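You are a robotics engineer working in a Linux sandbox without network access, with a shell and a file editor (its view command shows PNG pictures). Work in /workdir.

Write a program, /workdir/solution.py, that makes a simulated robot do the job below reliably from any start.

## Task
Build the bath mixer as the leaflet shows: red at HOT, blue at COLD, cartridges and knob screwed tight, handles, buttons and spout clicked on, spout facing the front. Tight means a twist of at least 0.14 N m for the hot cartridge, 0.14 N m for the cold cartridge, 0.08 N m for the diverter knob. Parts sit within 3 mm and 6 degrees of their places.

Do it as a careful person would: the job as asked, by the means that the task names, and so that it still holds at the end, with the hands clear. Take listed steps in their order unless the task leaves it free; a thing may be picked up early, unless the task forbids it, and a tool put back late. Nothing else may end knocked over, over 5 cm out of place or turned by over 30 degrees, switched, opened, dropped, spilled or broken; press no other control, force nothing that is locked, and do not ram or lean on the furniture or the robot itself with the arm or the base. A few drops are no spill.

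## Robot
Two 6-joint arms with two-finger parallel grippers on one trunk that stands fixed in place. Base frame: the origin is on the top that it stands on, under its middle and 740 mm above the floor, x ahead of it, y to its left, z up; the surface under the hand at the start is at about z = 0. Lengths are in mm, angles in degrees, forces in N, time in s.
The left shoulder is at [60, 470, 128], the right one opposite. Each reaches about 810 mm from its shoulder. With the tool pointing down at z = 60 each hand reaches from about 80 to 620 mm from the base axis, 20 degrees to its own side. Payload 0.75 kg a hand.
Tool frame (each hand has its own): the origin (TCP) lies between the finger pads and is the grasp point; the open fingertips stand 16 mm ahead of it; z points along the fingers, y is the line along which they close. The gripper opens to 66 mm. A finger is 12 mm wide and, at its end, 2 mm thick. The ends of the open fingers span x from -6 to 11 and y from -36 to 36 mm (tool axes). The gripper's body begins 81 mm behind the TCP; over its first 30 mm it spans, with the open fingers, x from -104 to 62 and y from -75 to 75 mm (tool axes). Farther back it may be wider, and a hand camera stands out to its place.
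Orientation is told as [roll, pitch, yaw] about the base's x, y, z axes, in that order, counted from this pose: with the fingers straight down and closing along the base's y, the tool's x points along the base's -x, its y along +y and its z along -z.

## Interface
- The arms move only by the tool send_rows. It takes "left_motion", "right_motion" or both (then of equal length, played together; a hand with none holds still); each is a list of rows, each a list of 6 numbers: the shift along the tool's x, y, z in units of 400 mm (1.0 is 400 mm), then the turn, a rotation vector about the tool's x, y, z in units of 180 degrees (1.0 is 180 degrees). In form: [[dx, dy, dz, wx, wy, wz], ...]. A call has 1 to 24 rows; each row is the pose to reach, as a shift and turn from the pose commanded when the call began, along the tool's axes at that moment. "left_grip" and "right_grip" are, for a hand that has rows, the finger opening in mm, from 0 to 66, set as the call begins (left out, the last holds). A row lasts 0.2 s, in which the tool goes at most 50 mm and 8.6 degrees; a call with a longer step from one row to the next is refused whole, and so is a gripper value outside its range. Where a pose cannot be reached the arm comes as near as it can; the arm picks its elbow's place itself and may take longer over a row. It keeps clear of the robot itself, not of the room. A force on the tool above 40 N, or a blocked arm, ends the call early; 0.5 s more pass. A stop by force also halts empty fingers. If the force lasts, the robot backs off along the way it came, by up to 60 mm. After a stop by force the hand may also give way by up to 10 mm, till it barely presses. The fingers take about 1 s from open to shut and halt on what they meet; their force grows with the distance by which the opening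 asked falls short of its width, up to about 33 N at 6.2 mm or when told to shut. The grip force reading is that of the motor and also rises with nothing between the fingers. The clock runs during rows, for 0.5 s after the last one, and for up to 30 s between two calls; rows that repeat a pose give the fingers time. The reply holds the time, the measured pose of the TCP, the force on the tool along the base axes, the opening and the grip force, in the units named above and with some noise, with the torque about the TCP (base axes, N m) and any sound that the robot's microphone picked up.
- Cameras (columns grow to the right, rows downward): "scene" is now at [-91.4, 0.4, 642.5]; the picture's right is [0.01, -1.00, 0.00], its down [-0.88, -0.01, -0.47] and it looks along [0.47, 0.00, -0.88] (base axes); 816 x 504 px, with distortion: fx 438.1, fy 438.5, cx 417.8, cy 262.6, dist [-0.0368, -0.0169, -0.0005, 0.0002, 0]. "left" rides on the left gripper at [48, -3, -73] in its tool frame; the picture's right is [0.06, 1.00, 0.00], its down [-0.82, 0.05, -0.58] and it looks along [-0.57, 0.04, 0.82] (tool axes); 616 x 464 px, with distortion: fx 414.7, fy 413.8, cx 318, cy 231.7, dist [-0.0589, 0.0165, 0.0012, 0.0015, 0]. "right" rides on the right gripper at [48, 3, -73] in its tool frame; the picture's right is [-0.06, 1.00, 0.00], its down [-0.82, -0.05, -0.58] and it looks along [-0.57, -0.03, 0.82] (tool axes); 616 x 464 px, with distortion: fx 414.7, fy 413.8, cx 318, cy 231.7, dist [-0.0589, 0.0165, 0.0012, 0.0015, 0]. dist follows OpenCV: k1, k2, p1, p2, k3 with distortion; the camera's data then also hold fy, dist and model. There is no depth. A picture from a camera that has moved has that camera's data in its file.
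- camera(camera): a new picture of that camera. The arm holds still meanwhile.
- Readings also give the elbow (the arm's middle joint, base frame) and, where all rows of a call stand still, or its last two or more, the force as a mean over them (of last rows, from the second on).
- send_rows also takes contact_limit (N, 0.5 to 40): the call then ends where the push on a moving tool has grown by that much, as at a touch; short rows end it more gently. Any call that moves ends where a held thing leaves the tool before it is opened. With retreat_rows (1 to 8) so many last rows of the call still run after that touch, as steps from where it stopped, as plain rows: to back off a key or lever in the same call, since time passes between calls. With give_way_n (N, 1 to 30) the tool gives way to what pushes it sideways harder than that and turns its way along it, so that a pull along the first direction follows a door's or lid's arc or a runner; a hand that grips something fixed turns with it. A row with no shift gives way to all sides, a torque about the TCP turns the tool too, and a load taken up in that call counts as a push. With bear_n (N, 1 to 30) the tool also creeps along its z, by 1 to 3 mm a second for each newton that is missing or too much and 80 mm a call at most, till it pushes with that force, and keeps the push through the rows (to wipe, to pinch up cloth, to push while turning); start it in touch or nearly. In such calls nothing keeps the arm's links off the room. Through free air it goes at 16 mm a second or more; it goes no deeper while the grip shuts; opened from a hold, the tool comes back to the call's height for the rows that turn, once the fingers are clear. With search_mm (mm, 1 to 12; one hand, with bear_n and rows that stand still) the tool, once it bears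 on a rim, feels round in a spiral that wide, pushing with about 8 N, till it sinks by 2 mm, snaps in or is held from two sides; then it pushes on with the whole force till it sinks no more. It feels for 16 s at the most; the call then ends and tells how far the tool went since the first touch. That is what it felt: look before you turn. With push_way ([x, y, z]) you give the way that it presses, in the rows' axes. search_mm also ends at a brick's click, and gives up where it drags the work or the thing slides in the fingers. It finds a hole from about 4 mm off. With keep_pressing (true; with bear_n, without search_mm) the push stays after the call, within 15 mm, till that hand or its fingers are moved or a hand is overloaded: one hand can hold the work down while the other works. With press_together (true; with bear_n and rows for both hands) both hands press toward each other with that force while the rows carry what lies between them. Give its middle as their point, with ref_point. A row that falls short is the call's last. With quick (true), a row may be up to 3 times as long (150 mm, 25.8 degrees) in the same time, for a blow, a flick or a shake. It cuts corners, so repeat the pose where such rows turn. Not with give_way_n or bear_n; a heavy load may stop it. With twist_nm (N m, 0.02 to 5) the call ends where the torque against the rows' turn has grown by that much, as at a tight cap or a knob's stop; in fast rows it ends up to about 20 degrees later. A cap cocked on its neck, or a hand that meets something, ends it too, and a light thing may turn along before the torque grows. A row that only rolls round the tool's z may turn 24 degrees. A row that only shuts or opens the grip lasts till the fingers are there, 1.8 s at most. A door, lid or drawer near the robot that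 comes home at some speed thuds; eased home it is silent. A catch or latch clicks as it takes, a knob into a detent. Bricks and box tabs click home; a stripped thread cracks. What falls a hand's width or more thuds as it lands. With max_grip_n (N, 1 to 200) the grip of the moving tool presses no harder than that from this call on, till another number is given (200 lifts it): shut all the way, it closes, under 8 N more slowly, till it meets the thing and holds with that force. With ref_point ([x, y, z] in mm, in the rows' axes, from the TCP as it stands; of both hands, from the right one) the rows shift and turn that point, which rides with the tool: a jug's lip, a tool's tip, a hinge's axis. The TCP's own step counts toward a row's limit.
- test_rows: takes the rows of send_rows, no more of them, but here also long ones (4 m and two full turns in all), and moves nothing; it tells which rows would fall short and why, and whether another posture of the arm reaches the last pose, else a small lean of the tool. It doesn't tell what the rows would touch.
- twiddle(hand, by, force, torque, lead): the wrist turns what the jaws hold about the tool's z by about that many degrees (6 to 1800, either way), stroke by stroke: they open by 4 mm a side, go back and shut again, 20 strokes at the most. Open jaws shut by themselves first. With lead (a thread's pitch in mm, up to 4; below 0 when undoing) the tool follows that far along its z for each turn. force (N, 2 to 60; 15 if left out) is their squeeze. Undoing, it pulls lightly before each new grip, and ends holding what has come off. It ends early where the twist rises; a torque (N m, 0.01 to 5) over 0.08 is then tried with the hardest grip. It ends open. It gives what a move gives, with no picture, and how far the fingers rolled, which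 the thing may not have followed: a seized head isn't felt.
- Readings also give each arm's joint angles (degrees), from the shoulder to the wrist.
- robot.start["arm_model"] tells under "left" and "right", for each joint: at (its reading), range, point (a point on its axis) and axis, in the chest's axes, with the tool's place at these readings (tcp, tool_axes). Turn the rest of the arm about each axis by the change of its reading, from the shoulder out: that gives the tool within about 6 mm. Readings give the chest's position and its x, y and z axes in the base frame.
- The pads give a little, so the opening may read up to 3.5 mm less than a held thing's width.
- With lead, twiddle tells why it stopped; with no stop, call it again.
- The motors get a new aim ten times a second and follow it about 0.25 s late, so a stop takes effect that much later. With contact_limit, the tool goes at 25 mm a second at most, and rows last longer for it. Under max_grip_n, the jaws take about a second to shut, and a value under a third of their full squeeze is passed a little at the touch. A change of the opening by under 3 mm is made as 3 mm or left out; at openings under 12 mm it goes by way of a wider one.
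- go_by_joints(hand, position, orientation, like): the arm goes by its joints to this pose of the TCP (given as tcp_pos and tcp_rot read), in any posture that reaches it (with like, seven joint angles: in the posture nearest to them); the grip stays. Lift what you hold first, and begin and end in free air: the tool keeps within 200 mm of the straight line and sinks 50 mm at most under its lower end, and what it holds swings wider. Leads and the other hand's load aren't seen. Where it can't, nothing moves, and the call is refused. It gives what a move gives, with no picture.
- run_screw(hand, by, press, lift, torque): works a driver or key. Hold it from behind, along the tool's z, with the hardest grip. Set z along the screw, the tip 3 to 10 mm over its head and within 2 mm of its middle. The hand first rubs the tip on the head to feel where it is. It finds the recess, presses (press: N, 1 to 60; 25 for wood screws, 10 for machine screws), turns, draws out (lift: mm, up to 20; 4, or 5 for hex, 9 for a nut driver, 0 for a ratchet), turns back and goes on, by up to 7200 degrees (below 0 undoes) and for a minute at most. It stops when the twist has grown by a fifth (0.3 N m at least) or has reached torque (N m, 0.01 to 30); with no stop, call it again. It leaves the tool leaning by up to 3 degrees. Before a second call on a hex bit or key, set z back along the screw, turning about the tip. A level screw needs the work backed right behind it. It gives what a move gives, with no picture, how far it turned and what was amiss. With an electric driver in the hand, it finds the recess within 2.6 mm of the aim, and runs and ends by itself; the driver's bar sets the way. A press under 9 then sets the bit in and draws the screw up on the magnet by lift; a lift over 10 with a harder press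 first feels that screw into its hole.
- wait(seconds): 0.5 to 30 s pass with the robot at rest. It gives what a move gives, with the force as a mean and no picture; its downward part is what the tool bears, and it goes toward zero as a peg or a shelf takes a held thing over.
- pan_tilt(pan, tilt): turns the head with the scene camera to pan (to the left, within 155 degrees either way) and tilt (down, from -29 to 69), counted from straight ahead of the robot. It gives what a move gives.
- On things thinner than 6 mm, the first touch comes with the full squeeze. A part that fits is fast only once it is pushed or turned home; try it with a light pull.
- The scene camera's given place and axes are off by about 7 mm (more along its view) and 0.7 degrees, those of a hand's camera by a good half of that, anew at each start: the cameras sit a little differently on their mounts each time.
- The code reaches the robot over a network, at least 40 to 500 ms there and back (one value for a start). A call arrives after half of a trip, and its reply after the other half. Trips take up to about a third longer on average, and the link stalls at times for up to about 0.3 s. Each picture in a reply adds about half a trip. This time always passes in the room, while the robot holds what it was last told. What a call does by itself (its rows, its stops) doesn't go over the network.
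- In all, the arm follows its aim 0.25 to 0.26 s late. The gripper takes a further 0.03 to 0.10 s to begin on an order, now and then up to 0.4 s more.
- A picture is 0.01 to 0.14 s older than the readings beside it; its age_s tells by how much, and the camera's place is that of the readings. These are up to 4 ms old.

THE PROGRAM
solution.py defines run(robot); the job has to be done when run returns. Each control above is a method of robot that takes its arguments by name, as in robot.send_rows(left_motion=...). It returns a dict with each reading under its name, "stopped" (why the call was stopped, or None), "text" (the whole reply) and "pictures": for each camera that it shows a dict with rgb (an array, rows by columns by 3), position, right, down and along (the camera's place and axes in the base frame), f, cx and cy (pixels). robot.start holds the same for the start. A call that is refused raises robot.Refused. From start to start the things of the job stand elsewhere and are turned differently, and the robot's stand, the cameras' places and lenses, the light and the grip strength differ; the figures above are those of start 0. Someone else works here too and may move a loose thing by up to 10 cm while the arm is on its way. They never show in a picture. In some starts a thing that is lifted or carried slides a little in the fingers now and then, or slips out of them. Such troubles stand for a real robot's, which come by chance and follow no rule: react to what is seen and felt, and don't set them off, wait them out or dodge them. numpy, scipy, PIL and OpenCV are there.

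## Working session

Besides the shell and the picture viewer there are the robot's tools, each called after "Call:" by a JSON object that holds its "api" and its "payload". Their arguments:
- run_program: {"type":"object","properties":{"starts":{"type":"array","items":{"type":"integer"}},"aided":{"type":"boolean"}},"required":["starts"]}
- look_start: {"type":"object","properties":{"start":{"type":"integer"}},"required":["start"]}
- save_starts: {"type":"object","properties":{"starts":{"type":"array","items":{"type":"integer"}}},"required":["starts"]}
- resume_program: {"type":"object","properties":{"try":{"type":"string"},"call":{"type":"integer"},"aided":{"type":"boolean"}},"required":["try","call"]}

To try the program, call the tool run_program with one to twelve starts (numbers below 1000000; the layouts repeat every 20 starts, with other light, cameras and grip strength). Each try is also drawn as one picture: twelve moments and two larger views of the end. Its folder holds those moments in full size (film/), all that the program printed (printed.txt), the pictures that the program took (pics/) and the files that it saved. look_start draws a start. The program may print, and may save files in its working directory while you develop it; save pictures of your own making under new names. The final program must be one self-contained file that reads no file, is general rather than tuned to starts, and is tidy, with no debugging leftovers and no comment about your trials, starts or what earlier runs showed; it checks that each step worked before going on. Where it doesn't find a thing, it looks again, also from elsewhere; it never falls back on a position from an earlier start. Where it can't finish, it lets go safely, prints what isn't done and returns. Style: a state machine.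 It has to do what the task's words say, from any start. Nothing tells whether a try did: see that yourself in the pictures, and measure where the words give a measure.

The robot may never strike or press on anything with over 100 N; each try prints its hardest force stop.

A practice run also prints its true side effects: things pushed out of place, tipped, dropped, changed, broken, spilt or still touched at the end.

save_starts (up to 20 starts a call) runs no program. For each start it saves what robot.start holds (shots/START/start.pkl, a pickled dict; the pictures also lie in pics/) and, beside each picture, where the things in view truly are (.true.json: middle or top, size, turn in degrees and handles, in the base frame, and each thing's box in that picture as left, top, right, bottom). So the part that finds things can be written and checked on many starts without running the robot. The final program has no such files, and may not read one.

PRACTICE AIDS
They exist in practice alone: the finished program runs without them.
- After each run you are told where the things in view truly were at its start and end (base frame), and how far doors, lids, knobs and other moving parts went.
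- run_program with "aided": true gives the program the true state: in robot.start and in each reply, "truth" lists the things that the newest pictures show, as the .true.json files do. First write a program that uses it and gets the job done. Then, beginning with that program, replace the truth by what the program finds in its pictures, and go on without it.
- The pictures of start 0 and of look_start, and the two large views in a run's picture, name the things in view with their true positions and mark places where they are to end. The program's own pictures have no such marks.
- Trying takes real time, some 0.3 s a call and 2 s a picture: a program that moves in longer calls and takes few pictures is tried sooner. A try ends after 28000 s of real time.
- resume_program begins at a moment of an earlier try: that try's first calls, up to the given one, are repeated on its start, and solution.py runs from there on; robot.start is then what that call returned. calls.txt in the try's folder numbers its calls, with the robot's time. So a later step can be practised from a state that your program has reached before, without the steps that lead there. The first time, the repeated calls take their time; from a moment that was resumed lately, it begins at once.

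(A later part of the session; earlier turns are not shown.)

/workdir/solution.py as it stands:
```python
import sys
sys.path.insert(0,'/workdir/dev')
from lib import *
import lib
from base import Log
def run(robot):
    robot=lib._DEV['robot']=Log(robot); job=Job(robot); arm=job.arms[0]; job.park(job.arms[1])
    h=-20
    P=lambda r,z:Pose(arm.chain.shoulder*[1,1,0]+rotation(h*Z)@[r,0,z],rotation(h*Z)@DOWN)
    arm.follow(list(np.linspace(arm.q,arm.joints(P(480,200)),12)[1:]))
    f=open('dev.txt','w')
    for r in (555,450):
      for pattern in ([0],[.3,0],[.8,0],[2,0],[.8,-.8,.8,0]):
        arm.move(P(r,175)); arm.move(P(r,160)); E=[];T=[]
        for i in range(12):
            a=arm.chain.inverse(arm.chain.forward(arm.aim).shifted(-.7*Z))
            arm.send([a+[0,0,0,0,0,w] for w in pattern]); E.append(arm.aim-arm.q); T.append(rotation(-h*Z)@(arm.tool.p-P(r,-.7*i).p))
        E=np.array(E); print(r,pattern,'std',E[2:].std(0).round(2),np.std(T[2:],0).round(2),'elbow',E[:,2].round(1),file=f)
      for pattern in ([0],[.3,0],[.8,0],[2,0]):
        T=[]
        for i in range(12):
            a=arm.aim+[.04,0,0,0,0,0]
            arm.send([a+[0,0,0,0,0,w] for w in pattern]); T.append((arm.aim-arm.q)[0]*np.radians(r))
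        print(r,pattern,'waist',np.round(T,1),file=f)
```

```bash
cd /workdir/dev; cat src/35_parts* src/55_steps* src/30_body* src/36_finding*
```

```text
# ---------------------------------------------------------------- the loose things
# A thing's frame lies at the foot of its axis, with z up as it is mounted.

RED, BLUE = 1, -1


@dataclass(eq=False)
class Shape:
    """What a thing looks like and how it is held."""
    name: str
    height: float
    radius: float
    solids: list
    edges: list                 # curves that are fixed on it
    rounds: list                # rods, with their end radius, whose flanks show
    paints: dict                # for each of its paints, points that have it
    marked: np.ndarray = None   # points that are red or blue
    period: float = 0.0         # turned by this angle it looks the same; 0 if it is round
    width: float = 0.0          # between the jaws
    tips: float = 0.0           # how high on it the fingertips are
    seat: float = 3.4           # where along the tool's x its axis lies
    jaws: float = 0.0           # the tool's yaw on it, give or take the period
    crown: tuple = ()           # the opening and the height at which fingertips can push it down
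    fallen: tuple = ()          # rotation vectors that tip it into the other ways it can lie

    def outline(self, eye):
        curves = self.edges + [flanks(rod, eye, max(2, int(rod.length / 4)), end_r) for rod, end_r in self.rounds]
        return seen_past(np.vstack(curves), self.solids, eye)

    def at(self, pose):
        return [solid.at(pose) for solid in self.solids]

    @cached_property
    def hull(self):
        return np.vstack([solid.skin() for solid in self.solids])

    @cached_property
    def span(self):
        return float(np.ptp(self.hull, axis=0).max())

    def resting(self, R, level=0.0):
        """Its pose over the origin when it lies on that level with these axes."""
        return Pose(Z * (level - (self.hull @ R.T)[:, 2].min()), R)


def spokes(points):
    return [(Rod(a * [0.42, 0.42, 1], a, 3.6), 5.25) for a in points]


def bend(x, z, r, start):
    a = np.radians(start + np.linspace(0, 90, 5))
    return np.c_[x + r * np.cos(a), 0 * a, z + r * np.sin(a)]


def slab(name, length, width, height, posts=(), holes=()):
    """A wooden block."""
    top = np.array([[1, 1, 0], [-1, 1, 0], [-1, -1, 0], [1, -1, 0]]) * [length / 2, width / 2, 0] + height * Z
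    solid = Box(Pose(height / 2 * Z), (length / 2 - 0.8, width / 2 - 0.8, height / 2 - 0.8))
    margins = [[x, y, height] for x in np.linspace(-0.42, 0.42, 7) * length for y in (-0.36 * width, 0.36 * width)]
    edges = [polygon(top, 14), polygon(top * [1, 1, 0], 10)] + list(holes)
    edges += [circle(post.r, post.b[2], 12, *post.b[:2]) for post in posts]
    return Shape(name, height, length / 2, [solid, *posts], edges, [(post, None) for post in posts],
                 {"wood": np.array(margins)}, period=360 if posts else 180)


SEAT = Shape("valve seat", 12, 10, [Rod.post(9.65, 0, 12)],
             [circle(9.75, 12, 32), circle(9.75, 0.4, 32), circle(4.9, 12, 16)], [(Rod.post(9.75, 0, 12), None)],
             {"black": corners(8, 6, 8)}, width=19.5, tips=6, fallen=(90 * Y,))
SHROUD = Shape("shroud", 28, 21, [Rod.post(20.4, 0, 28)],
               [circle(20.7, 28, 48), circle(5.1, 28, 20), circle(21, 0.5, 24), circle(21, 22.1, 24)],
               [(Rod.post(21, 0, 28), None)],
               {"chrome": np.vstack([corners(8, 11, 28), corners(12, 17, 28)])}, width=42, tips=12,
               crown=(22, 28), fallen=(90 * Y, 180 * Y))
COLLAR = Shape("collar", 11, 19.5, [Rod(a, a + 11 * Z, 4.2) for a in corners(20, 15, 0)],
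               [circle(19.3, 10.5, 48), circle(19.5, 0.3, 32), circle(12.1, 11, 24), circle(10.6, 9.5, 24)], [],
               {"brass": corners(12, 15.5, 9)}, width=39, tips=4)
KNOB = Shape("diverter knob", 29, 14, [Rod.post(13.1, 18, 29), Rod.post(7, 0, 18)],
             [polygon(corners(12, 13.75, 29), 3, 0.2), polygon(corners(12, 13.75, 18), 3, 0.2)], [],
             {"white": np.vstack([corners(4, 3, 26), corners(8, 9, 26)])},
             period=30, width=27, tips=17, seat=0, jaws=15, fallen=(68 * Y, 90 * Y, 180 * Y))
CARTRIDGE = Shape("cartridge", 58, 14,
                  [Rod.post(11.9, 17, 31), Rod.post(3.9, 31, 57), Rod.post(13.1, 12, 17), Rod.post(9.7, 0, 12)],
                  [polygon(corners(6, 13.85, 31, 30), 7), polygon(corners(6, 13.85, 17.1, 30), 4),
                   circle(13.25, 12, 32), circle(2.8, 58, 8)]
                  + [line(a, a + 14 * Z, 2, 0.3) for a in corners(6, 13.85, 17, 30)], [(Rod.post(4, 31, 56), None)],
                  {"brass": np.vstack([corners(8, 8, 27), [[0, 0, 38], [0, 0, 48]]])}, corners(24, 13.3, 14),
                  period=60, width=24, tips=21, seat=0, jaws=30, fallen=(90 * Y,))
HANDLE = Shape("handle", 27, 29,
               [Rod.post(10.8, 0, 27)] + [Rod(s.a, s.b * [1.1, 1.1, 1], 3.6) for s, _ in spokes(corners(4, 26, 19.6))],
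               [circle(10.9, 27, 40), circle(5.5, 27, 20), circle(11.5, 1.3, 24), circle(11.5, 8, 24)]
               + [line(a - b, a + b, 3, 0) for a, b in zip(corners(4, 28.6, 20.5), corners(4, 1.3, 0, 90))],
               spokes(corners(4, 26, 19.6)),
               {"chrome": np.vstack([corners(4, r, 22) for r in (15, 19, 23)] + [corners(4, 8.3, 27, 45)])},
               corners(24, 11.5, 4.5), period=90, width=22, tips=12, seat=3.9, jaws=45, crown=(13, 27))
BUTTON = Shape("button", 17, 10.5, [Rod.post(10, 7, 16), Rod.post(4.5, 0, 7)],
               [circle(10.5, 15.5, 32), circle(9, 17, 16), circle(10.5, 7, 32)], [(Rod.post(10.5, 7, 15.5), None)],
               {"coloured": np.vstack([corners(3, 2, 14), corners(6, 6, 14)])}, corners(6, 5, 14),
               width=21, tips=9, crown=(6, 17))

PIPE = np.vstack([[0, 0, 34.5], bend(-26.3, 70.7, 26.6, 0), bend(-70.8, 82.8, 14.4, 90), [-85, 0, 67]])
SPOUT = Shape("spout", 108, 30,
              [Rod(a, b, 10.3) for a, b in zip(PIPE, PIPE[1:])] + [Rod.post(14.5, 22, 30.5), Rod.post(9.4, 0, 35)],
              [circle(15, 22, 32), circle(15, 30.5, 32), circle(11.2, 34.6, 24), circle(11, 67, 24, -85),
               circle(10.1, 6.2, 24), circle(10.1, 8.8, 24)],
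              [(Rod(a, b, 11), None) for a, b in zip(PIPE, PIPE[1:])] + [(Rod.post(9.8, 2, 22), None)],
              {"chrome": np.vstack([PIPE[1:9], line(*PIPE[0:2], 4)[:, :3], line(*PIPE[5:7], 4)[:, :3]]),
               "brass": np.vstack([corners(3, 3, z) for z in (2, 12, 16)])},
              period=360, width=22, tips=40, jaws=180, crown=(24, 33), fallen=(92 * X, -92 * X))

CARTRIDGE_BLOCK = slab("cartridge block", 200, 60, 18)
SPOUT_BLOCK = slab("spout block", 130, 70, 27, [Rod.post(9, 27, 72, -46)], [circle(10.5, 27, 32, 42)])
NESTS = {CARTRIDGE_BLOCK: {CARTRIDGE: 6, BUTTON: 11}, SPOUT_BLOCK: {SPOUT: 5}}     # how high parts stand in them
SPOUT_NEST = Pose([42, 0, 5])
STOCK = {CARTRIDGE_BLOCK: 1, SPOUT_BLOCK: 1, SPOUT: 1, CARTRIDGE: 2, BUTTON: 2, COLLAR: 1, KNOB: 1,
         SEAT: 2, SHROUD: 2, HANDLE: 2}


@dataclass(eq=False)
class Thing:
    shape: Shape
    pose: Pose
    score: float = 0.0          # how well it matched the picture, from 0 to 1
    support: float = 0.0        # the share of its outline that lay on edges
    redness: float = 0.0        # above 0 if it looks marked red, below if blue
    colour: int = 0             # RED or BLUE once a hand camera has seen the mark
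    moves: int = 0              # how often it has been set down on the way

    def note_colour(self, redness):
        self.redness = redness
        if abs(redness) > 0.1:
            self.colour = RED if redness > 0 else BLUE

    @property
    def evidence(self):
        return self.support + min(abs(self.redness), 0.3) / 2

    @property
    def solids(self):
        return self.shape.at(self.pose)

    @property
    def middle(self):
        return self.pose((self.shape.hull.min(0) + self.shape.hull.max(0)) / 2)
# ---------------------------------------------------------------- the steps of the leaflet

@dataclass(eq=False)
class Step:
    """One part to mount. The heights are those of the part's foot."""
    name: str
    shape: Shape
    at: tuple               # its axis in the body's frame
    over: float             # the highest thing that it has to pass over
    entry: float            # here it meets its hole or its stem
    rest: float             # this far the hand lowers it without force
    home: float             # here it ends
    colour: int = 0
    twist: float = 0.0      # screwed this tight, in N m; well over what is asked, as the reading is rough
    pitch: float = 0.0
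    clicks: bool = False


def pair(shape, *heights, marked=False, **fastening):
    return [Step(f"{port} {shape.name}", shape, PORTS[port], *heights, colour * marked, **fastening)
            for port, colour in (("hot", RED), ("cold", BLUE))]


LEAFLET = (pair(SEAT, 78, 78, 72.5, 53)
           + pair(CARTRIDGE, 78, 78, 72, 66, marked=True, twist=0.25, pitch=2)
           + pair(SHROUD, 124, 99, 79, 78)
           + [Step("diverter knob", KNOB, DIVERTER, 83, 83, 76, 69.5, twist=0.13, pitch=1)]
           + pair(HANDLE, 124, 124, 110, 108.3, marked=True, clicks=True)
           + pair(BUTTON, 135.5, 135.5, 130, 128.5, marked=True, clicks=True)
           + [Step("collar", COLLAR, PORTS["hub"], 78, 78, 78, 78),
              Step("spout", SPOUT, PORTS["hub"], 89, 89, 68.5, 66, clicks=True)])

# A spout that lies on its side is first stood up in its block; this step is in the block's frame.
NESTING = Step("spout into its block", SPOUT, tuple(SPOUT_NEST.p[:2]), 27, 27, 6, 5)
# ---------------------------------------------------------------- the mixer body
# Its frame lies on the table under the middle of the plate, with x to the back and y to HOT.

PLATE = Box(Pose([0, 0, 11]), (72.5, 150, 11))
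PLATE_TOP, PORT_TOP = 22.0, 78.0
PORTS = {"hot": (-12.5, 90.0), "hub": (-12.5, 0.0), "cold": (-12.5, -90.0)}
DIVERTER, DIVERTER_TOP, STUD_TOP = (42.5, 0.0), 69.0, 83.0
BODY_SOLIDS = [Rod.post(20.9, 22, PORT_TOP, *at) for at in PORTS.values()] + [
    Rod([-12.5, -90, 44], [-12.5, 90, 44], 13), Rod([-12.5, 0, 46], [42.5, 0, 46], 9),
    Rod.post(12, 30, DIVERTER_TOP, *DIVERTER)]


def label_corners(side):
    return np.array([[-66.5, 68 * side, 22.2], [-48.5, 68 * side, 22.2],
                     [-48.5, 112.1 * side, 22.2], [-66.5, 112.1 * side, 22.2]])


def body_outline(eye):
    curves = [circle(12, DIVERTER_TOP, 24, *DIVERTER),
              flanks(Rod.post(2.9, 71, STUD_TOP - 1, *DIVERTER), eye, 4)]
    for name, at in PORTS.items():
        curves += [circle(20.8, PORT_TOP, 40, *at), circle(12, PORT_TOP, 24, *at)]
        if name != "hub":
            curves += [circle(27, 25.8, 40, *at), circle(21.15, 58, 48, *at), circle(21.15, 64, 48, *at),
                       polygon(label_corners(np.sign(at[1])), 7)]
    rounding = 3.3
    for out, along, far, long, count in ((X, Y, 72.5, 150, 28), (-X, Y, 72.5, 150, 28),
                                         (Y, X, 150, 72.5, 14), (-Y, X, 150, 72.5, 14)):
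        if eye @ out < far - 10:
            middle = out * (far - rounding) + Z * (22 - rounding)
            edge = flanks(Rod(middle - along * long * 1.2, middle + along * long * 1.2, rounding), eye, count)
            curves.append(edge[edge[:, :3] @ out > far - rounding])
    bores = [circle(10.5, PORT_TOP - 1.5, 24, *at) for at in PORTS.values()]
    return np.vstack([seen_past(np.vstack(curves), BODY_SOLIDS, eye)] + bores)


def fit_body(view, outline, body, doubt, screens=()):
    """Fits the body in a hand's picture; doubt is by how many degrees the hand may be off."""
    along = view.pose.R[:, 2]
    spread = np.linspace(-doubt, doubt, 2 * int(doubt / 2) + 1) if doubt >= 2 else [0]
    guesses = [body.turned(rotation(spin * along), view.eye).shifted(3 * depth * along)
               for spin in spread for depth in spread]
    fits = [refine(view, outline, guess, 3 * doubt, doubt, screens, (7, 5, 3, 2), body, view.eye)
            for guess in search(view, outline, guesses, 10 + 14 * doubt, screens, 2.0, 2)]
    best = max(fits, key=lambda fit: fit.support, default=Fit(body))
    return refine(view, outline, best.pose, 10 * doubt, 3 * doubt, screens, (2,), body)


def find_body(view, outline):
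    """Finds the body in the head's picture, from a red and a blue patch as far apart as its labels."""
    guesses = []
    for hot in view.on_level(view.patches("red"), 22):
        for cold in view.on_level(view.patches("blue"), 22):
            if abs(norm(hot - cold) - 180) < 35:
                front = Pose.upright((hot + cold) / 2 * [1, 1, 0], heading(hot - cold) - 90)
                guesses += [(front @ Pose.upright([57.5, 0, 0], turn)) for turn in (-3, 0, 3)]
    plate = np.array([[x, y, 22] for x in (-35, 30, 60) for y in (-135, -45, 45, 135)])
    guesses = [guess for guess in guesses if np.sum(view.match("table", guess(plate))) < 5]
    fits = [refine(view, outline, guess, (30, 30, 7), (0.5, 0.5, 5), view.screens, (4, 3, 2, 1.5))
            for guess in search(view, outline, guesses, 16, view.screens, keep=3)]
    return max(fits, key=lambda fit: fit.support * fit.count, default=Fit(Pose()))
# ---------------------------------------------------------------- finding things in a picture

def judged(view, shape, fit, screens=()):
    """The thing that a fit stands for, scored by its edges and by those paints that can be seen."""
    matches = [view.match(paint, seen_past(fit.pose(points), screens, view.eye))
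               for paint, points in shape.paints.items()]
    shares = [match.mean() for match in matches if len(match) > 2]
    shown = min(1.0, fit.count / len(outline_at(view, shape.outline, fit.pose)) / 0.55)
    thing = Thing(shape, fit.pose, shown * fit.support * float(np.mean(shares or [0])), shown * fit.support)
    if shape.marked is not None:
        marks = fit.pose(shape.marked)
        thing.redness = float(np.sum(view.match("red", marks) - view.match("blue", marks))) / len(marks)
    return thing


def fit_thing(view, shape, guesses, reach, screens=(), shift=(6, 6, 2), turn=(0.7, 0.7, 8), level=True, keep=3):
    """The best fit of a thing within reach, in mm, of the guessed poses."""
    pixels = max(reach * view.scale(guesses[0].p), 3)
    fits = [refine(view, shape.outline, guess, shift, turn, screens, (4, 3, 2))
            for guess in search(view, shape.outline, guesses, pixels, screens, keep=keep, level=level)]
    return max((judged(view, shape, fit, screens) for fit in fits), default=Thing(shape, guesses[0]),
               key=lambda thing: thing.score + thing.evidence)


def spot(view, shape, paint, lies, levels, screens, most=10):
    """Fits of a shape wherever one of its paints shows.

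    lies are the axes that it may have, apart from its yaw. levels gives, for points, the level
    that it would rest on there, or nan where it cannot be.
    """
    core, size = shape.paints[paint].mean(0), np.ptp(shape.paints[paint], axis=0).max() / 2
    pixels = view.peaks(paint, 0.55 * min(size, 25) * view.scale(view.on_level(view.centre, 0)[0]))
    points = view.on_level(pixels, shape.resting(lies[0])(core)[2])
    seeds = np.c_[points + levels(points)[:, None] * Z, pixels, levels(points)]
    seeds = seen_past(seeds[np.isfinite(seeds[:, 5])], screens, view.eye)
    yaw_step = min(15, 350 / np.linalg.norm(shape.hull - core, axis=1).max())
    found = []
    while len(seeds) and len(found) < most:
        guesses = []
        for R in lies:
            for yaw in np.arange(0, (shape.period if abs(R[2, 2]) > 0.99 else 360) or 1, yaw_step):
                pose = shape.resting(rotation(yaw * Z) @ R, seeds[0, 5])
                guesses.append(pose.shifted(view.on_level(seeds[0, 3:5], pose(core)[2])[0] - pose(core)))
        found.append(fit_thing(view, shape, guesses, 5 + 0.6 * size, screens))
        seeds = seeds[np.linalg.norm(seeds[:, :3] - seeds[0, :3], axis=1) > 6 + size / 2]
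    return found


def leaflet_solids(pose):
    board = Pose([67, 0, 132.5], rotation(26.8 * Y))
    return [Box(board, (3, 210, 149)).at(pose), Box(Pose([140, 0, 80]), (53, 210, 80)).at(pose)]


def find_leaflet(view):
    """The middle of the leaflet's lower edge: white above it, the table in front and beside it."""
    board = np.array([[0.5 * z, y, z] for z in (5, 14) for y in np.linspace(-200, 200, 9)]
                     + [[0.5 * z, y, z] for z in (30, 50) for y in (-200, 200)])
    around = np.array([[x, y, 0] for x in (-8, -20) for y in np.linspace(-200, 200, 9)]
                      + [[x, y, 0] for x in (0, -10) for y in (-225, 225)])
    places = np.mgrid[300:800:6, -500:500:8, 0:1].reshape(3, -1).T
    best = 0.6, None
    for yaw in range(-30, 31, 3):
        score = sum(view.sample(paint, places[:, None] + Pose.upright([0, 0, 0], yaw)(points)).mean(1)
                    for paint, points in (("white", board), ("table", around))) / 2
        if score.max() > best[0]:
            best = score.max(), Pose.upright(places[score.argmax()], yaw)
    return best[1]
```

```bash
cd /workdir/dev; cat src/50_table* src/60_planning*
```

```text
# ---------------------------------------------------------------- what is known of the table

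TOP = Box(Pose([300, 0, -50]), (1000, 1000, 50))
POLE = [Rod.post(58, 0, 60), Rod([0, 0, 0], [-130, 0, 620], 36)]
LEAST_SCORE = 0.3


class Table:
    """The body with what is mounted on it, the loose things, and what stands in the way."""

    def __init__(self, shoulders):
        self.fixtures = POLE + [Rod.post(r, 0, top, *shoulder[:2]) for shoulder in shoulders
                                for r, top in ((105, 22), (64, 85), (52, 165))]
        self.leaflet = []
        self.body = Pose()
        self.mounted = {}           # by step, with poses in the body's frame
        self.loose = []
        self.carried = []
        self.refuted = []           # sightings that a closer look did not bear out
        self.spilt = False          # a part has fallen; it may lie anywhere and any way up

    def assembly(self):
        solids = [PLATE] + BODY_SOLIDS + [solid for thing in self.mounted.values() for solid in thing.solids]
        return [solid.at(self.body) for solid in solids]

    def assembly_outline(self, eye):
        things = list(self.mounted.values())
        curves = [seen_past(body_outline(eye), [solid for thing in things for solid in thing.solids], eye)]
        for thing in things:
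            others = BODY_SOLIDS + [solid for other in things if other is not thing for solid in other.solids]
            curves.append(seen_past(placed(thing.shape.outline(thing.pose.inv()(eye)), thing.pose), others, eye))
        return np.vstack(curves)

    def solids(self, without=None):
        return ([TOP] + self.fixtures + self.leaflet + self.assembly()
                + [solid for thing in self.loose if thing is not without for solid in thing.solids])

    def all_of(self, *shapes):
        return [thing for thing in self.loose if thing.shape in shapes]

    def missing(self, shape):
        known = self.loose + self.carried + list(self.mounted.values())
        return STOCK[shape] - sum(thing.shape is shape for thing in known)

    def levels(self, shape, points):
        """The level that a shape would rest on at these points; nan where it cannot be."""
        points = points * [1, 1, 0] + 5 * Z
        levels = np.where((points[:, 0] > -60) & (points[:, 0] < 720) & (np.abs(points[:, 1]) < 600), 0.0, np.nan)
        for solid in self.fixtures + self.leaflet:
            levels[solid.distance(points) < 2] = np.nan
        levels[PLATE.at(self.body).distance(points) < 0] = PLATE_TOP if self.spilt else np.nan
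        for block in self.all_of(*NESTS):
            levels[block.solids[0].distance(points) < 0] = NESTS[block.shape].get(shape, np.nan)
        return levels

    def sight(self, view, shape, fallen=False):
        """All that might be a thing of this shape in the picture."""
        screens = self.fixtures + self.leaflet + self.assembly() + view.screens
        if shape not in NESTS:
            screens = screens + [block.solids[0] for block in self.all_of(*NESTS)]
        if shape is SPOUT and not fallen:
            nests = [block.pose @ Pose.upright([0, 0, 0], end) @ SPOUT_NEST
                     for block in self.all_of(SPOUT_BLOCK) for end in (0, 180)]
            return [fit_thing(view, shape, [nest], 14, screens, turn=(1, 1, 4)) for nest in nests]
        lies = [rotation(vector) for vector in shape.fallen] if fallen else [np.eye(3)]
        return [thing for paint in shape.paints if lies
                for thing in spot(view, shape, paint, lies, lambda points: self.levels(shape, points), screens)]

    def admit(self, sighted):
        """Takes the best of the sighted things into the stock, as far as they are missing."""
        for thing in sorted(sighted, key=lambda thing: -thing.score):
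            others = [solid for other in self.loose if thing.pose.tilt > 10 or thing.shape not in NESTS.get(other.shape, ())
                      for solid in other.solids] + self.assembly()[1:] + self.fixtures
            refuted = any(old.shape is thing.shape and norm(old.middle - thing.middle) < 12 for old in self.refuted)
            if (thing.score > LEAST_SCORE and self.missing(thing.shape) > 0 and not refuted
                    and np.all(gaps(thing.pose(thing.shape.hull), others) > -4)):
                self.loose.append(thing)

    def survey(self, view, shapes=tuple(STOCK)):
        """Adds the missing things that the picture shows: blocks first, upright before fallen."""
        parts = [shape for shape in shapes if shape not in NESTS]
        rounds = [(parts, [False, True])] if self.spilt else [(parts, [False]), (parts, [True])]
        for kinds, ways in [(NESTS, [False])] + rounds:
            self.admit([thing for shape in kinds if self.missing(shape) > 0
                        for fallen in ways for thing in self.sight(view, shape, fallen)])

    def confirm(self, view):
        """Forgets the things whose places the picture shows to be empty."""
        for thing in list(self.loose):
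            screens = self.solids(thing)[1:] + view.screens
            whole = outline_at(view, thing.shape.outline, thing.pose)
            shown = view.shows(view.project(seen_past(whole, screens, view.eye)[:, :3]))
            if shown.sum() > 0.7 * len(whole) and fit_thing(view, thing.shape, [thing.pose], 8, screens).score < 0.2:
                self.loose.remove(thing)

    def update(self, view, thing, reach, least=0.45):
        """Finds a thing within reach of its place in a hand's picture. Tells whether it is there."""
        shape, pose = thing.shape, thing.pose
        span = 4 if reach < 10 else 10 if shape.period in (0, 90, 180, 360) else shape.period / 2
        count = round(span / min(8, 300 / shape.span)) if shape.period or pose.tilt > 20 else 0
        guesses = [pose.turned(rotation(k * span / max(count, 1) * Z), thing.middle).shifted(up * Z)
                   for k in range(-count, count + 1) for up in (-3, 0, 3)]
        nested = NESTS.get(shape, ())
        screens = self.assembly() + view.screens + [solid for other in self.loose if other is not thing
                                                    and other.shape not in nested for solid in other.solids]
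        seen = fit_thing(view, shape, guesses, reach, screens, (6, 6, 3), keep=5)
        #D dev('seen', seen.pose.p - pose.p, wrap(seen.pose.yaw - pose.yaw), seen.support, seen.score, seen.redness)
        if seen.support < least or seen.score < 0.4 * least:
            return False
        thing.pose = Pose.upright(seen.pose.p, seen.pose.yaw) if pose.tilt < 10 else seen.pose
        thing.note_colour(seen.redness)
        return True
# ---------------------------------------------------------------- planning

PAD_MIDDLE = 12.0       # the jaws bear on a part this far ahead of the TCP
HOVER = 11.0            # the hand looks last from this far over where it will touch
RELAY_COST = 14.0       # setting a part down on the way is worth this much awkwardness


def grasp(shape, yaw, lean):
    """The tool's pose in a part's frame; it leans about the line along which the jaws close."""
    axes = rotation(yaw * Z) @ DOWN @ rotation(lean * Y)
    return Pose((shape.tips + TIPS - PAD_MIDDLE) * Z, axes) @ Pose([-shape.seat, 0, -PAD_MIDDLE])


def grasp_yaws(thing):
    shape = thing.shape
    if thing.pose.tilt > 20 and thing.pose.tilt < 160:
        level = heading(np.cross(Z, thing.pose.R.T @ Z)) - 90
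        return [level, level + 180]
    if shape is SPOUT:
        return [shape.jaws + offset for offset in (0, -9, 9)]
    return shape.jaws + np.arange(0, 360, shape.period or 15)


def opening(shape):
    return min(shape.width + 20, OPEN)


def backed_off(arm, thing, tool):
    """The tool drawn back till the fingertips are clear of the thing, leaning as the arm's reach demands."""
    local = tool.inv()(thing.pose(thing.shape.hull))
    between = local[np.abs(local[:, 0]) < 30, 2]
    back = max(TIPS - between.min(initial=TIPS) + HOVER, 0)
    tool = tool @ Pose(-back * Z)
    axis = unit(np.cross(Z, arm.chain.shoulder - tool.p))
    leaning = (tool.turned(rotation(lean * axis), tool(TIPS * Z)) for lean in np.arange(0, back / 6, 1.5))
    return next((pose for pose in leaning if arm.reaches(pose)), tool)


def aloft(arm, pose, level, radius=1e3):
    """The pose raised to that level and drawn toward the shoulder till it is within reach and radius."""
    pose = pose.shifted(max(level - pose.p[2], 0) * Z)
    inward = (arm.chain.shoulder - pose.p) * [1, 1, 0]
    for drawn in np.arange(max(norm(inward) - radius, 0), max(norm(inward) - 200, 1), 8):
        if arm.reaches(pose.shifted(unit(inward) * drawn)):
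            return pose.shifted(unit(inward) * drawn)
    return pose


def overlook(arm, thing, grip):
    """An upright pose, turned like that grip, from which the hand camera has the whole thing in view."""
    axes = (thing.pose @ grip).R
    axes = turn_onto(axes[:, 2], -Z) @ axes
    points = thing.pose(thing.shape.hull)
    overhang = max(((points - thing.middle) @ axes[:, 0]).max() - 25, 0)
    return aloft(arm, Pose(thing.middle + overhang * axes[:, 0], axes), points[:, 2].max() + 60 + thing.shape.span / 3)


def awkwardness(arm, poses, gap, solids):
    """How near the arm comes to its limits and to other things at these poses; inf if too near."""
    joints = np.array([arm.joints(pose) for pose in poses])
    if not np.all((joints > JOINT_LOW) & (joints < JOINT_HIGH)):
        return np.inf
    room = np.min([arm.room(q, gap, solids) for q in joints[:2]], axis=0)
    if room.min() < 0.5:
        return np.inf
    crowding = np.maximum(12 - room[1:], 0)
    return (0.1 * (crowding ** 2).max() + np.abs(joints[0, 5]) / 70 + max(40 - joints[:, 2].min(), 0) / 3
            + max(joints[:, 4].max() - 110, 0) / 3)


@dataclass
class Plan:
    """How to move a thing: grip is the tool in its frame, target its pose when it is down."""
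    arm: Arm
    thing: Thing
    grip: Pose
    target: Pose
    cost: float
    step: Step = None       # none if it only goes to another place on the table


def cheapest(plans):
    return min((plan for plan in plans if plan and plan.cost < np.inf), key=lambda plan: plan.cost, default=None)


class Planner:
    """Chooses the arm, the grip and the way for moving one thing."""

    def __init__(self, table, arms):
        self.table, self.arms = table, arms

    def lift(self, thing):
        """How far a thing has to go straight up before it is free."""
        plumb = thing.middle * [1, 1, 0] + np.arange(0, 160, 2)[:, None] * Z
        under = np.min([solid.distance(plumb) for solid in self.table.solids(thing)], axis=0) < 2
        return max(plumb[under, 2].max() - thing.pose(thing.shape.hull)[:, 2].min(), 0) + 12

    def pick_cost(self, arm, thing, grip):
        tool = thing.pose @ grip
        poses = [tool, backed_off(arm, thing, tool), tool.shifted(28 * Z)]
        return awkwardness(arm, poses, opening(thing.shape), self.table.solids(thing) + thing.solids)

    def put_cost(self, arm, thing, grip, target, rise):
        tool, there = target.shifted(1.5 * Z) @ grip, Thing(thing.shape, target)
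        poses = [tool, backed_off(arm, there, tool), tool.shifted(rise * Z)]
        return awkwardness(arm, poses, thing.shape.width + 14, self.table.solids(thing))

    def best_pick(self, arm, thing, lean):
        grips = [grasp(thing.shape, yaw, lean) for yaw in grasp_yaws(thing)]
        return min(((self.pick_cost(arm, thing, grip), grip) for grip in grips), key=lambda pair: pair[0])

    def fitting(self, arm, thing, grip, step, cost=0.0):
        """The best of the equal ways in which a part in this grip can go onto the body."""
        plans = []
        for yaw in np.arange(0, 360, thing.shape.period if step.clicks and thing.shape.period else 20):
            target = self.table.body @ Pose.upright([*step.at, step.rest], yaw)
            put = self.put_cost(arm, thing, grip, target, step.over + HOVER - step.rest)
            if step.twist:
                put += max(arm.joints(target @ grip)[5] + 20, 0) / 30
            plans.append(Plan(arm, thing, grip, target, cost + put, step))
        return cheapest(plans)

    def finishes(self, step, thing, picked):
        """The best plan to mount a part, either picked where it is or as if it stood at hand."""
        shape, best = thing.shape, None
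        for lean in sorted(range(-16, 17, 2), key=abs):
            price = abs(lean) * (2.0 if step.twist or shape is HANDLE else 0.7)
            for arm in self.arms:
                pick, grip = self.best_pick(arm, thing, lean) if picked else (0, grasp(shape, shape.jaws, lean))
                if price + pick < (best.cost if best else np.inf):
                    best = cheapest([best, self.fitting(arm, thing, grip, step, price + pick)])
        return best

    def mounting(self, step, thing):
        """The plan that brings a part onto the body or, failing that, to a better place."""
        finish = self.finishes(step, thing, False)
        direct = self.finishes(step, thing, True) if thing.pose.tilt < 10 else None
        patience = np.inf if thing.shape is SPOUT else RELAY_COST * (1 + 2 * thing.moves)
        if not finish or direct and direct.cost < finish.cost + patience:
            return direct
        tilt = 0 if thing.pose.tilt < 20 else thing.pose.tilt
        for lean in sorted(np.arange(-100, 101, 5), key=lambda lean: abs(abs(lean) - tilt / 2))[:15]:
            picks = [(arm, *self.best_pick(arm, thing, lean)) for arm in self.arms]
            relay = cheapest(self.relay(arm, thing, grip, finish, cost) for arm, cost, grip in picks if cost < np.inf)
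            if relay:
                return relay
        return direct

    def relay(self, arm, thing, grip, finish=None, cost=0.0):
        """Stands a part in this grip where the arm of the finishing plan can take it."""
        if thing.shape is SPOUT:
            return self.nesting(arm, thing, grip, cost)
        spots = [spot for spot in self.free_spots(thing, finish.target.p * [1, 1, 0] if finish else thing.pose.p)
                 if all(norm((spot - a.chain.shoulder)[:2]) < 545 for a in (arm, finish.arm if finish else arm))]
        best = None
        for rank, spot in enumerate(spots[:12]):
            price = cost + rank / 2 + (self.handiness(finish, spot) if finish else 0)
            targets = [Pose.upright(spot, yaw) for yaw in np.arange(0, 360, 30) if price < np.inf]
            best = cheapest([best] + [Plan(arm, thing, grip, target, price + self.put_cost(arm, thing, grip, target, 20))
                                      for target in targets])
            if best and best.cost < cost + 10:
                break
        return best

    def nesting(self, arm, thing, grip, cost):
        """Stands the spout in its block, if possible with its outlet on the post."""
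        plans = []
        for block in self.table.all_of(SPOUT_BLOCK):
            others = self.table.solids(block)[1:] if thing in self.table.carried else self.table.assembly()
            for yaw in np.arange(-180, 180, 15):
                target = block.pose @ Pose.upright([*NESTING.at, NESTING.rest], yaw)
                if gaps(target(SPOUT.hull), others).min() > 15:
                    put = self.put_cost(arm, thing, grip, target, NESTING.over + HOVER) + 8 * (yaw != 0)
                    plans.append(Plan(arm, thing, grip, target, cost + put, NESTING))
        return cheapest(plans)

    def free_spots(self, thing, near):
        """Places on the table with room for a thing and a hand, those on its way first."""
        spots = np.mgrid[110:520:20, -400:401:20, 10:11].reshape(3, -1).T.astype(float)
        room = np.min([solid.distance(spots) for solid in self.table.solids(thing)[1:]], axis=0) - thing.shape.radius
        spots, room = spots[room > 22] * [1, 1, 0], room[room > 22]
        way = np.linalg.norm(spots - thing.pose.p, axis=1) / 2 + np.linalg.norm(spots - near, axis=1)
        return spots[np.argsort(way + 4 * np.maximum(50 - room, 0))]

    def handiness(self, finish, spot):
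        """What it would cost to pick the thing from that spot for the finishing plan."""
        thing, before, costs = finish.thing, finish.thing.pose, []
        for yaw in np.arange(0, 360, 30):
            thing.pose = Pose.upright(spot, yaw)
            costs.append(self.pick_cost(finish.arm, thing, finish.grip))
        thing.pose = before
        return min(costs)


def route(arm, goal, solids, load=None):
    """Legs of joint paths to the goal: up, across and down, as low as is safe. None if there is no way."""
    start, ends = arm.tool, [arm.q, arm.joints(goal)]
    end_room = [arm.room(q, arm.gap, solids, load).min() for q in ends]
    best = np.inf, None
    for level, radius in [(level, 1e3) for level in (0, 100, 135, 170, 205, 240)] + [(240, 380), (280, 280)]:
        up, over = aloft(arm, start, level, radius), aloft(arm, goal, level, radius)
        first, last = arm.joints(up), arm.joints(over)
        count = int(np.max(np.abs(last - first) * np.maximum(LEVER, 2)) / 26) + 1
        legs = [arm.straight(start, up), list(np.linspace(first, last, count + 1)[1:]), arm.straight(over, goal)]
        path = [q for leg in legs for q in leg]
        if not np.all((np.array(path) > JOINT_LOW - 4) & (np.array(path) < JOINT_HIGH + 2)):
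            continue
        shortfall = 0.0
        for q in path:
            room = arm.room(q, arm.gap, solids, load).min()
            wanted = min([26] + [ease + 0.3 * norm((q - end) * LEVER) for ease, end in zip(end_room, ends)])
            shortfall += max(wanted - room, 0) ** 2 if room > min(2, *end_room) - 1 else np.inf
        if shortfall + level / 10 < best[0]:
            moving = [norm(up.p - start.p) > 3, True, norm(over.p - goal.p) > 3]
            best = shortfall + level / 10, [leg for leg, moves in zip(legs, moving) if moves]
        if shortfall < 4:
            break
    return best[1]
```

```bash
cd /workdir/dev; cat src/20_vision*; cat devhooks.py; cat build.py
```

```text
# ---------------------------------------------------------------- pictures and outline fitting

DIRECTIONS = 12
PAD = 200       # blurred edge maps have this border, so that outlines may slide out of the picture


def ramp(values, low, high):
    return np.clip((values - low) / (high - low), 0, 1)


def table_colour(rgb):
    """The colour of the green table top in a picture that shows a fair part of it."""
    pixels = rgb.reshape(-1, 3)[::7] + 1.0
    pixels = pixels[pixels[:, 1] > 45]
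    red, blue = np.log(pixels[:, [0, 2]] / pixels[:, 1:2]).T
    plain = (red < 0.15) & (np.abs(blue + 0.2) < 0.45)
    pixels, tint = pixels[plain], (red + blue)[plain]
    level = np.percentile(tint, 15)
    for _ in range(4):
        level = np.median(tint[np.abs(tint - level) < 0.07])
    return np.median(pixels[np.abs(tint - level) < 0.07], axis=0)


class View:
    """A picture with the pose of its camera (x right, y down, z along)."""

    def __init__(self, picture, table=None):
        self.rgb = np.asarray(picture["rgb"])
        self.height, self.width = self.rgb.shape[:2]
        self.smooth = cv2.GaussianBlur(self.rgb.astype(np.float32), (0, 0), 0.8)
        axes = np.array([picture["right"], picture["down"], picture["along"]], float).T
        self.pose = Pose(picture["position"], orthonormal(axes))
        self.focal = np.array([picture["f"], picture.get("fy", picture["f"])], float)
        self.centre = np.array([picture["cx"], picture["cy"]], float) - 0.5
        self.dist = np.array(picture.get("dist", np.zeros(5)), float)
        self.clear = np.ones((self.height, self.width), bool)
        self.table = table_colour(self.smooth) if table is None else table
        self.screens = []       # what stands between the camera and the table
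        self._paints, self._energy = None, {}

    @property
    def eye(self):
        return self.pose.p

    def project(self, points):
        local = (np.asarray(points, float) - self.pose.p) @ self.pose.R
        depth = np.maximum(local[..., 2], 1.0)
        x, y = np.clip(local[..., 0] / depth, -1.6, 1.6), np.clip(local[..., 1] / depth, -1.6, 1.6)
        r2 = np.minimum(x * x + y * y, 2.0)
        k1, k2, p1, p2, k3 = self.dist
        radial = 1 + r2 * (k1 + r2 * (k2 + r2 * k3))
        bent = [x * radial + 2 * p1 * x * y + p2 * (r2 + 2 * x * x),
                y * radial + p1 * (r2 + 2 * y * y) + 2 * p2 * x * y]
        return np.stack(bent, -1) * self.focal + self.centre

    def rays(self, pixels):
        flat = (np.array(pixels, float).reshape(-1, 1, 2) - self.centre) / self.focal
        if not len(flat):
            return np.zeros((0, 3))
        flat = cv2.undistortPoints(flat, np.eye(3), self.dist).reshape(-1, 2)
        return np.c_[flat, np.ones(len(flat))] @ self.pose.R.T

    def on_level(self, pixels, z):
        """Where the rays of these pixels meet the level z."""
        rays = self.rays(pixels)
        return self.eye + rays * ((z - self.eye[2]) / np.minimum(rays[:, 2], -1e-3))[:, None]

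    def scale(self, point):
        """Pixels to a mm at that point."""
        return self.focal[0] / max((point - self.eye) @ self.pose.R[:, 2], 20.0)

    def shows(self, pixels, margin=3):
        inside = ((pixels > margin) & (pixels < np.array([self.width, self.height]) - 1 - margin)).all(1)
        column, row = np.round(pixels[inside]).astype(int).T
        inside[inside] = self.clear[row, column]
        return inside

    def paints(self):
        """For each paint a map, from 0 to 1, of how well the pixels match it."""
        if self._paints is None:
            ratio = np.log((self.smooth + 8) / (self.table + 8)).astype(np.float32)
            light, red, blue = ratio[..., 1], ratio[..., 0] - ratio[..., 1], ratio[..., 2] - ratio[..., 1]
            lit = ramp(ratio.max(2), -1.5, -1.0)
            plain = ramp(np.hypot(red - 0.1, blue - 0.1), 0.16, 0.09)
            self._paints = {
                "table": ramp(np.hypot(red, 0.7 * blue + 0.01), 0.1, 0.05) * lit,
                "black": ramp(ratio.max(2), -0.8, -1.3),
                "chrome": plain * ramp(red + blue, 0.04, 0.13) * ramp(light, -1.7, -1.2),
                "white": plain * ramp(red + blue, 0.04, 0.12) * ramp(light, -0.1, 0.2),
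                "brass": ramp(blue, -0.35, -0.6) * ramp(red, 0.1, 0.2) * ramp(red, 0.85, 0.65) * lit,
                "wood": ramp(np.hypot(red - 0.32, 0.6 * (blue + 0.22)), 0.2, 0.12) * lit,
                "red": ramp(red + 0.35 * np.minimum(blue, 0), 0.35, 0.6) * lit,
                "blue": ramp(blue - red, 0.2, 0.45) * ramp(blue, 0.1, 0.25) * ramp(ratio[..., 2], -1.6, -1.1)}
            self._paints["coloured"] = np.maximum(self._paints["red"], self._paints["blue"])
        return self._paints

    def match(self, paint, points):
        """How well those of the points that are in view match a paint."""
        pixels = self.project(points).reshape(-1, 2)
        column, row = np.round(pixels[self.shows(pixels, 1)]).astype(int).T
        return self.paints()[paint][row, column]

    def sample(self, paint, points):
        """A paint's map at a two-way array of points; 0 out of view."""
        pixels = self.project(points).astype(np.float32)
        return cv2.remap(self.paints()[paint], pixels, None, cv2.INTER_LINEAR)

    def peaks(self, paint, blur):
        """The pixels where a paint is denser than around them, best first."""
        cover = self.paints()[paint] * self.clear
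        density = cv2.GaussianBlur(cover, (0, 0), blur) - cv2.GaussianBlur(cover, (0, 0), 3 * blur)
        rows, columns = np.nonzero((density >= cv2.dilate(density, np.ones((2 * int(blur) + 3,) * 2)))
                                   & (density > 0.07))
        return np.c_[columns, rows][np.argsort(-density[rows, columns])]

    def patches(self, paint, least=4):
        """The middle pixels of the patches of a paint."""
        _, _, sizes, middles = cv2.connectedComponentsWithStats((self.paints()[paint] > 0.5).astype(np.uint8))
        return middles[1:][sizes[1:, cv2.CC_STAT_AREA] >= least]

    def trace(self, curve):
        """The pixels of a curve and its normals there."""
        pixels = self.project(curve[:, :3])
        along = self.project(curve[:, :3] + 0.1 * curve[:, 3:]) - pixels
        along /= np.linalg.norm(along, axis=1)[:, None] + 1e-12
        return pixels, np.c_[along[:, 1], -along[:, 0]]

    def energy(self, blur=0.0):
        """For each direction a map, from 0 to 1, of how clearly an edge runs across it."""
        if blur not in self._energy and blur:
            self._energy[blur] = [np.pad(cv2.GaussianBlur(m, (0, 0), blur), PAD) for m in self.energy()]
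        elif blur not in self._energy:
            gx, gy = cv2.Sobel(self.smooth, -1, 1, 0) / 8, cv2.Sobel(self.smooth, -1, 0, 1) / 8
            xx, xy, yy = [cv2.transform(m, np.ones((1, 3)) / 3) for m in (gx * gx, gx * gy, gy * gy)]
            maps = []
            for a in np.arange(DIRECTIONS) * np.pi / DIRECTIONS:
                c, s = float(np.cos(a)), float(np.sin(a))
                across = np.maximum(xx * c * c + 2 * xy * c * s + yy * s * s, 0)
                edge = np.maximum(np.sqrt(across) - 2 * np.sqrt(np.maximum(xx + yy - across, 0)) - 0.5, 0)
                maps.append(edge / (edge + 3) * self.clear)
            self._energy[blur] = maps
        return self._energy[blur]

    def nearest_edges(self, pixels, normals, reach):
        """The offset along each normal to the likeliest edge within reach, and its strength."""
        steps = np.arange(-reach - 1, reach + 1.01, 0.5)
        along = np.c_[-normals[:, 1], normals[:, 0]]
        profile = 0
        for aside in (-1, 0, 1):
            at = (pixels + aside * along)[:, None] + steps[None, :, None] * normals[:, None]
            profile = profile + cv2.remap(self.smooth, at.astype(np.float32), None, cv2.INTER_CUBIC,
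                                          borderMode=cv2.BORDER_REPLICATE) / 3
        slope = np.sqrt(((profile[:, 2:] - profile[:, :-2]) ** 2).mean(2))
        before, here, after = slope[:, :-2], slope[:, 1:-1], slope[:, 2:]
        steps = steps[2:-2]
        peaks = here * ((here >= before) & (here > after))
        merit = peaks / (peaks + 4) * np.exp(-0.5 * (steps / (0.7 * reach)) ** 2)
        best = np.arange(len(pixels)), merit.argmax(1)
        bend = np.minimum(before[best] - 2 * here[best] + after[best], -1e-6)
        return steps[best[1]] + np.clip(0.25 * (before[best] - after[best]) / bend, -0.5, 0.5), peaks[best]


@dataclass
class Fit:
    """A fitted pose, the share of the outline that lies on edges, and how firm the fit is."""
    pose: Pose
    support: float = 0.0
    count: int = 0
    information: np.ndarray = None


def direction_bins(normals):
    return np.round(np.arctan2(normals[:, 1], normals[:, 0]) * DIRECTIONS / np.pi).astype(int) % DIRECTIONS


def outline_at(view, outline, pose, screens=()):
    return seen_past(placed(outline(pose.inv()(view.eye)), pose), screens, view.eye)


def search(view, outline, guesses, reach, screens=(), blur=1.5, keep=1, level=False):
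    """Slides each guessed pose up to reach pixels over the picture; gives the best poses.

    They keep their distance from the camera or, with level, their height.
    """
    reach = min(int(reach), PAD // 2)
    size, maps = 2 * reach + 1, view.energy(blur)
    offsets = np.arange(-reach, reach + 1) / (reach + 1e-9)
    favour = 1 - 0.08 * (offsets[:, None] ** 2 + offsets[None] ** 2)
    found = []
    for guess in guesses:
        curve = outline_at(view, outline, guess, screens)
        pixels, normals = view.trace(curve)
        near = ((pixels > -reach) & (pixels < np.array([view.width, view.height]) - 1 + reach)).all(1)
        if near.sum() < 8:
            continue
        score = np.zeros((size, size), np.float32)
        for (u, v), k in zip(np.round(pixels[near]).astype(int) + PAD - reach, direction_bins(normals[near])):
            score += maps[k][v:v + size, u:u + size]
        score *= favour / len(curve)
        middle = curve[near, :3].mean(0)
        depth = (middle - view.eye) @ view.pose.R[:, 2]
        for _ in range(keep):
            v, u = np.unravel_index(score.argmax(), score.shape)
            pixel = view.project(middle) + [u - reach, v - reach]
            there = view.on_level(pixel, middle[2])[0] if level else view.eye + view.rays(pixel)[0] * depth
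            found.append((float(score[v, u]), guess.shifted(there - middle)))
            score[max(v - 8, 0):v + 9, max(u - 8, 0):u + 9] = 0
    return [pose for _, pose in sorted(found, key=lambda item: -item[0])[:keep]]


def refine(view, outline, pose, shift, turn, screens=(), reaches=(5, 3, 2), prior=None, pivot=None):
    """Pulls an outline onto the nearest edges.

    shift and turn tell how far the pose may be off the prior, along and about the axes of the
    view's frame; it turns about the pivot.
    """
    prior = prior or pose
    anchor = np.zeros(3) if pivot is None else prior.inv()(pivot)
    stiffness = 1 / np.r_[np.broadcast_to(shift, 3), np.broadcast_to(turn, 3)].clip(1e-3) ** 2
    fit = Fit(pose)
    for reach in reaches:
        curve = outline_at(view, outline, pose, screens)
        pixels, normals = view.trace(curve)
        shown = view.shows(pixels)
        if shown.sum() < 8:
            return Fit(pose)
        points, pixels, normals = pose.inv()(curve[shown, :3]), pixels[shown], normals[shown]
        offsets, strength = view.nearest_edges(pixels, normals, reach)
        edges = pixels + offsets[:, None] * normals
        for _ in range(3):
            world, centre = pose(points), pose(anchor)
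            now = view.project(world)
            miss = ((now - edges) * normals).sum(1)
            slope = np.stack([((view.project(world + 0.01 * axis) - now) * normals).sum(1) / 0.01
                              for axis in (X, Y, Z)], 1)
            jacobian = np.c_[slope, np.radians(np.cross(world - centre, slope))]
            weight = (strength > 2) * strength / (strength + 3) / (1 + (miss / (reach / 4)) ** 2)
            information = jacobian.T @ (jacobian * weight[:, None])
            drift = np.r_[centre - prior(anchor), rotation_vector(pose.R @ prior.R.T)]
            step = -np.linalg.solve(information + np.diag(stiffness),
                                    jacobian.T @ (miss * weight) + stiffness * drift)
            pose = pose.turned(rotation(step[3:]), centre).shifted(step[:3])
        column, row = np.round(edges).astype(int).clip(0, [view.width - 1, view.height - 1]).T
        clarity = np.array([view.energy()[k][v, u] for k, v, u in zip(direction_bins(normals), row, column)])
        fit = Fit(pose, float(np.mean((np.abs(miss) < 1.0) & (clarity > 0.25))), len(miss), information)
    return fit


def nearer_and_farther(view, poses, depths):
    return [pose.shifted(unit(pose.p - view.eye) * depth) for pose in poses for depth in depths]
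import pickle as _pk, os as _os, json as _json, sys as _sys
_DEV={'robot':None,'file':None}
def _fmt(v):
    if isinstance(v,(float,np.floating)): return '%.2f'%v if abs(v)<3 else '%.1f'%v
    if isinstance(v,(np.ndarray,list)): return '['+' '.join('%.1f'%x for x in np.ravel(v))+']'
    return str(v)
def dev(*a):
    r=_DEV['robot']
    if _DEV['file'] is None: _DEV['file']=open('dev.txt','w') if r is not None else _sys.stdout
    print(getattr(r,'n',0),*[_fmt(v) for v in a],file=_DEV['file'],flush=True)
def dev_reply(arm):
    r=arm.reply; dev('reply t',r['time_s'],r[arm.side+'_wrist_force'],arm.gap,' | '.join(l[:110] for l in r['text'].split('\n') if not l.startswith(('left_','right_','time_s','chest','head')) and 'allow a turn' not in l))
def dev_table(job):
    dev('table',job.table.body.p,' '.join('%s%d(%.0f,%.0f%s)'%(t.shape.name.split()[-1][:3],100*t.score,*t.pose.p[:2],',T%.0f'%t.pose.tilt if t.pose.tilt>10 else '') for t in job.table.loose),'MISSING',*[s.name for s in STOCK if job.table.missing(s)])
def dev_plan(job):
    plan=job.plan; dev('plan',plan.arm.side,plan.step and plan.step.name,plan.cost,plan.thing.pose.p,plan.target.p,plan.arm.joints(plan.thing.pose@plan.grip).round(),plan.arm.joints(plan.target@plan.grip).round(),'lean',angle_between(plan.grip.R[:,2],-Z))
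class _P(_pk.Pickler):
    def persistent_id(s,o):
        if o is _DEV['robot']: return 'robot'
        if isinstance(o,Shape): return o.name
        if isinstance(o,Step): return 'step '+o.name
def dev_state(job,state):
    r=_DEV['robot']
    if r is None: return state
    dev('--',state.name,job.step.name if job.step else '','t',max(a.reply['time_s'] for a in job.arms))
    _os.makedirs('ck',exist_ok=True); _P(open('ck/%d_%s.ck'%(r.n,state.name),'wb')).dump((job.__dict__,state.name))
    return state
def dev_load(path,robot):
    steps=LEAFLET+[NESTING]
    class U(_pk.Unpickler):
        def persistent_load(s,k):
            if k=='robot': return robot
            if k.startswith('step '): return [t for t in steps if t.name==k[5:]][0]
            return [h for h in STOCK if h.name==k][0]
    d,state=U(open(path,'rb')).load(); job=Job.__new__(Job); job.__dict__.update(d); _upgrade(job); return job,State[state]
def dev_run(robot,resume=None,until=None):
    from base import Log
    robot=_DEV['robot']=Log(robot)
    if resume:
        job,state=dev_load(resume,robot); robot.n=int(_os.path.basename(resume).split('_')[0])
    else: job,state=Job(robot),State.SURVEY
    if until: job.steps=job.steps[until if isinstance(until,slice) else slice(until)]
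    import builtins
    globals()['print']=lambda *a,**k:(builtins.print(*a,**k),None if k else dev('PRINT',*a))
    job.run(state)

def _upgrade(job):
    d=job.__dict__; d.pop('step',None); d.pop('thing',None); d.setdefault('fast',False)
    t=job.table.__dict__
    if 'carried' not in t:
        t.update(carried=[],refuted=[],spilt=False)
        if job.plan: job.plan.step=job.step if job.plan.final else None
        if job.held is not None: job.table.loose.remove(job.thing); job.table.carried=[job.thing]
    for a in job.arms: a.__dict__.setdefault('sounds',''); a.__dict__.setdefault('push',0)
"""build.py            -> lib.py
build.py final      -> self-contained solution.py
build.py dev [checkpoint|-] [until] -> solution.py stub running lib with dev hooks
build.py eN.py      -> stub + experiment"""
import glob,sys,os,re
d=os.path.dirname(os.path.abspath(__file__))
src='\n\n'.join(open(f).read() for f in sorted(glob.glob(d+'/src/*.py')))
open(d+'/lib.py','w').write(src.replace('#D ','')+'\n\n'+open(d+'/devhooks.py').read())
head="import sys\nsys.path.insert(0,'/workdir/dev')\nfrom lib import *\n"
a=sys.argv[1:]+[None]*3
if a[0]=='final': open(d+'/../solution.py','w').write(re.sub(r'^ *#D .*\n','',src,flags=re.M))
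elif a[0]=='dev':
    ck=None
    if a[1] and a[1]!='-': r,n=a[1].split(':'); ck=sorted(glob.glob(f'/workdir/runs/{r}*/ck/{n}*.ck'),key=os.path.getmtime)[0]; print(ck)
    open(d+'/../solution.py','w').write(head+f"def run(robot): dev_run(robot,{ck!r},{a[2]})\n")
elif a[0]: open(d+'/../solution.py','w').write(head+open(d+'/'+a[0]).read())
```

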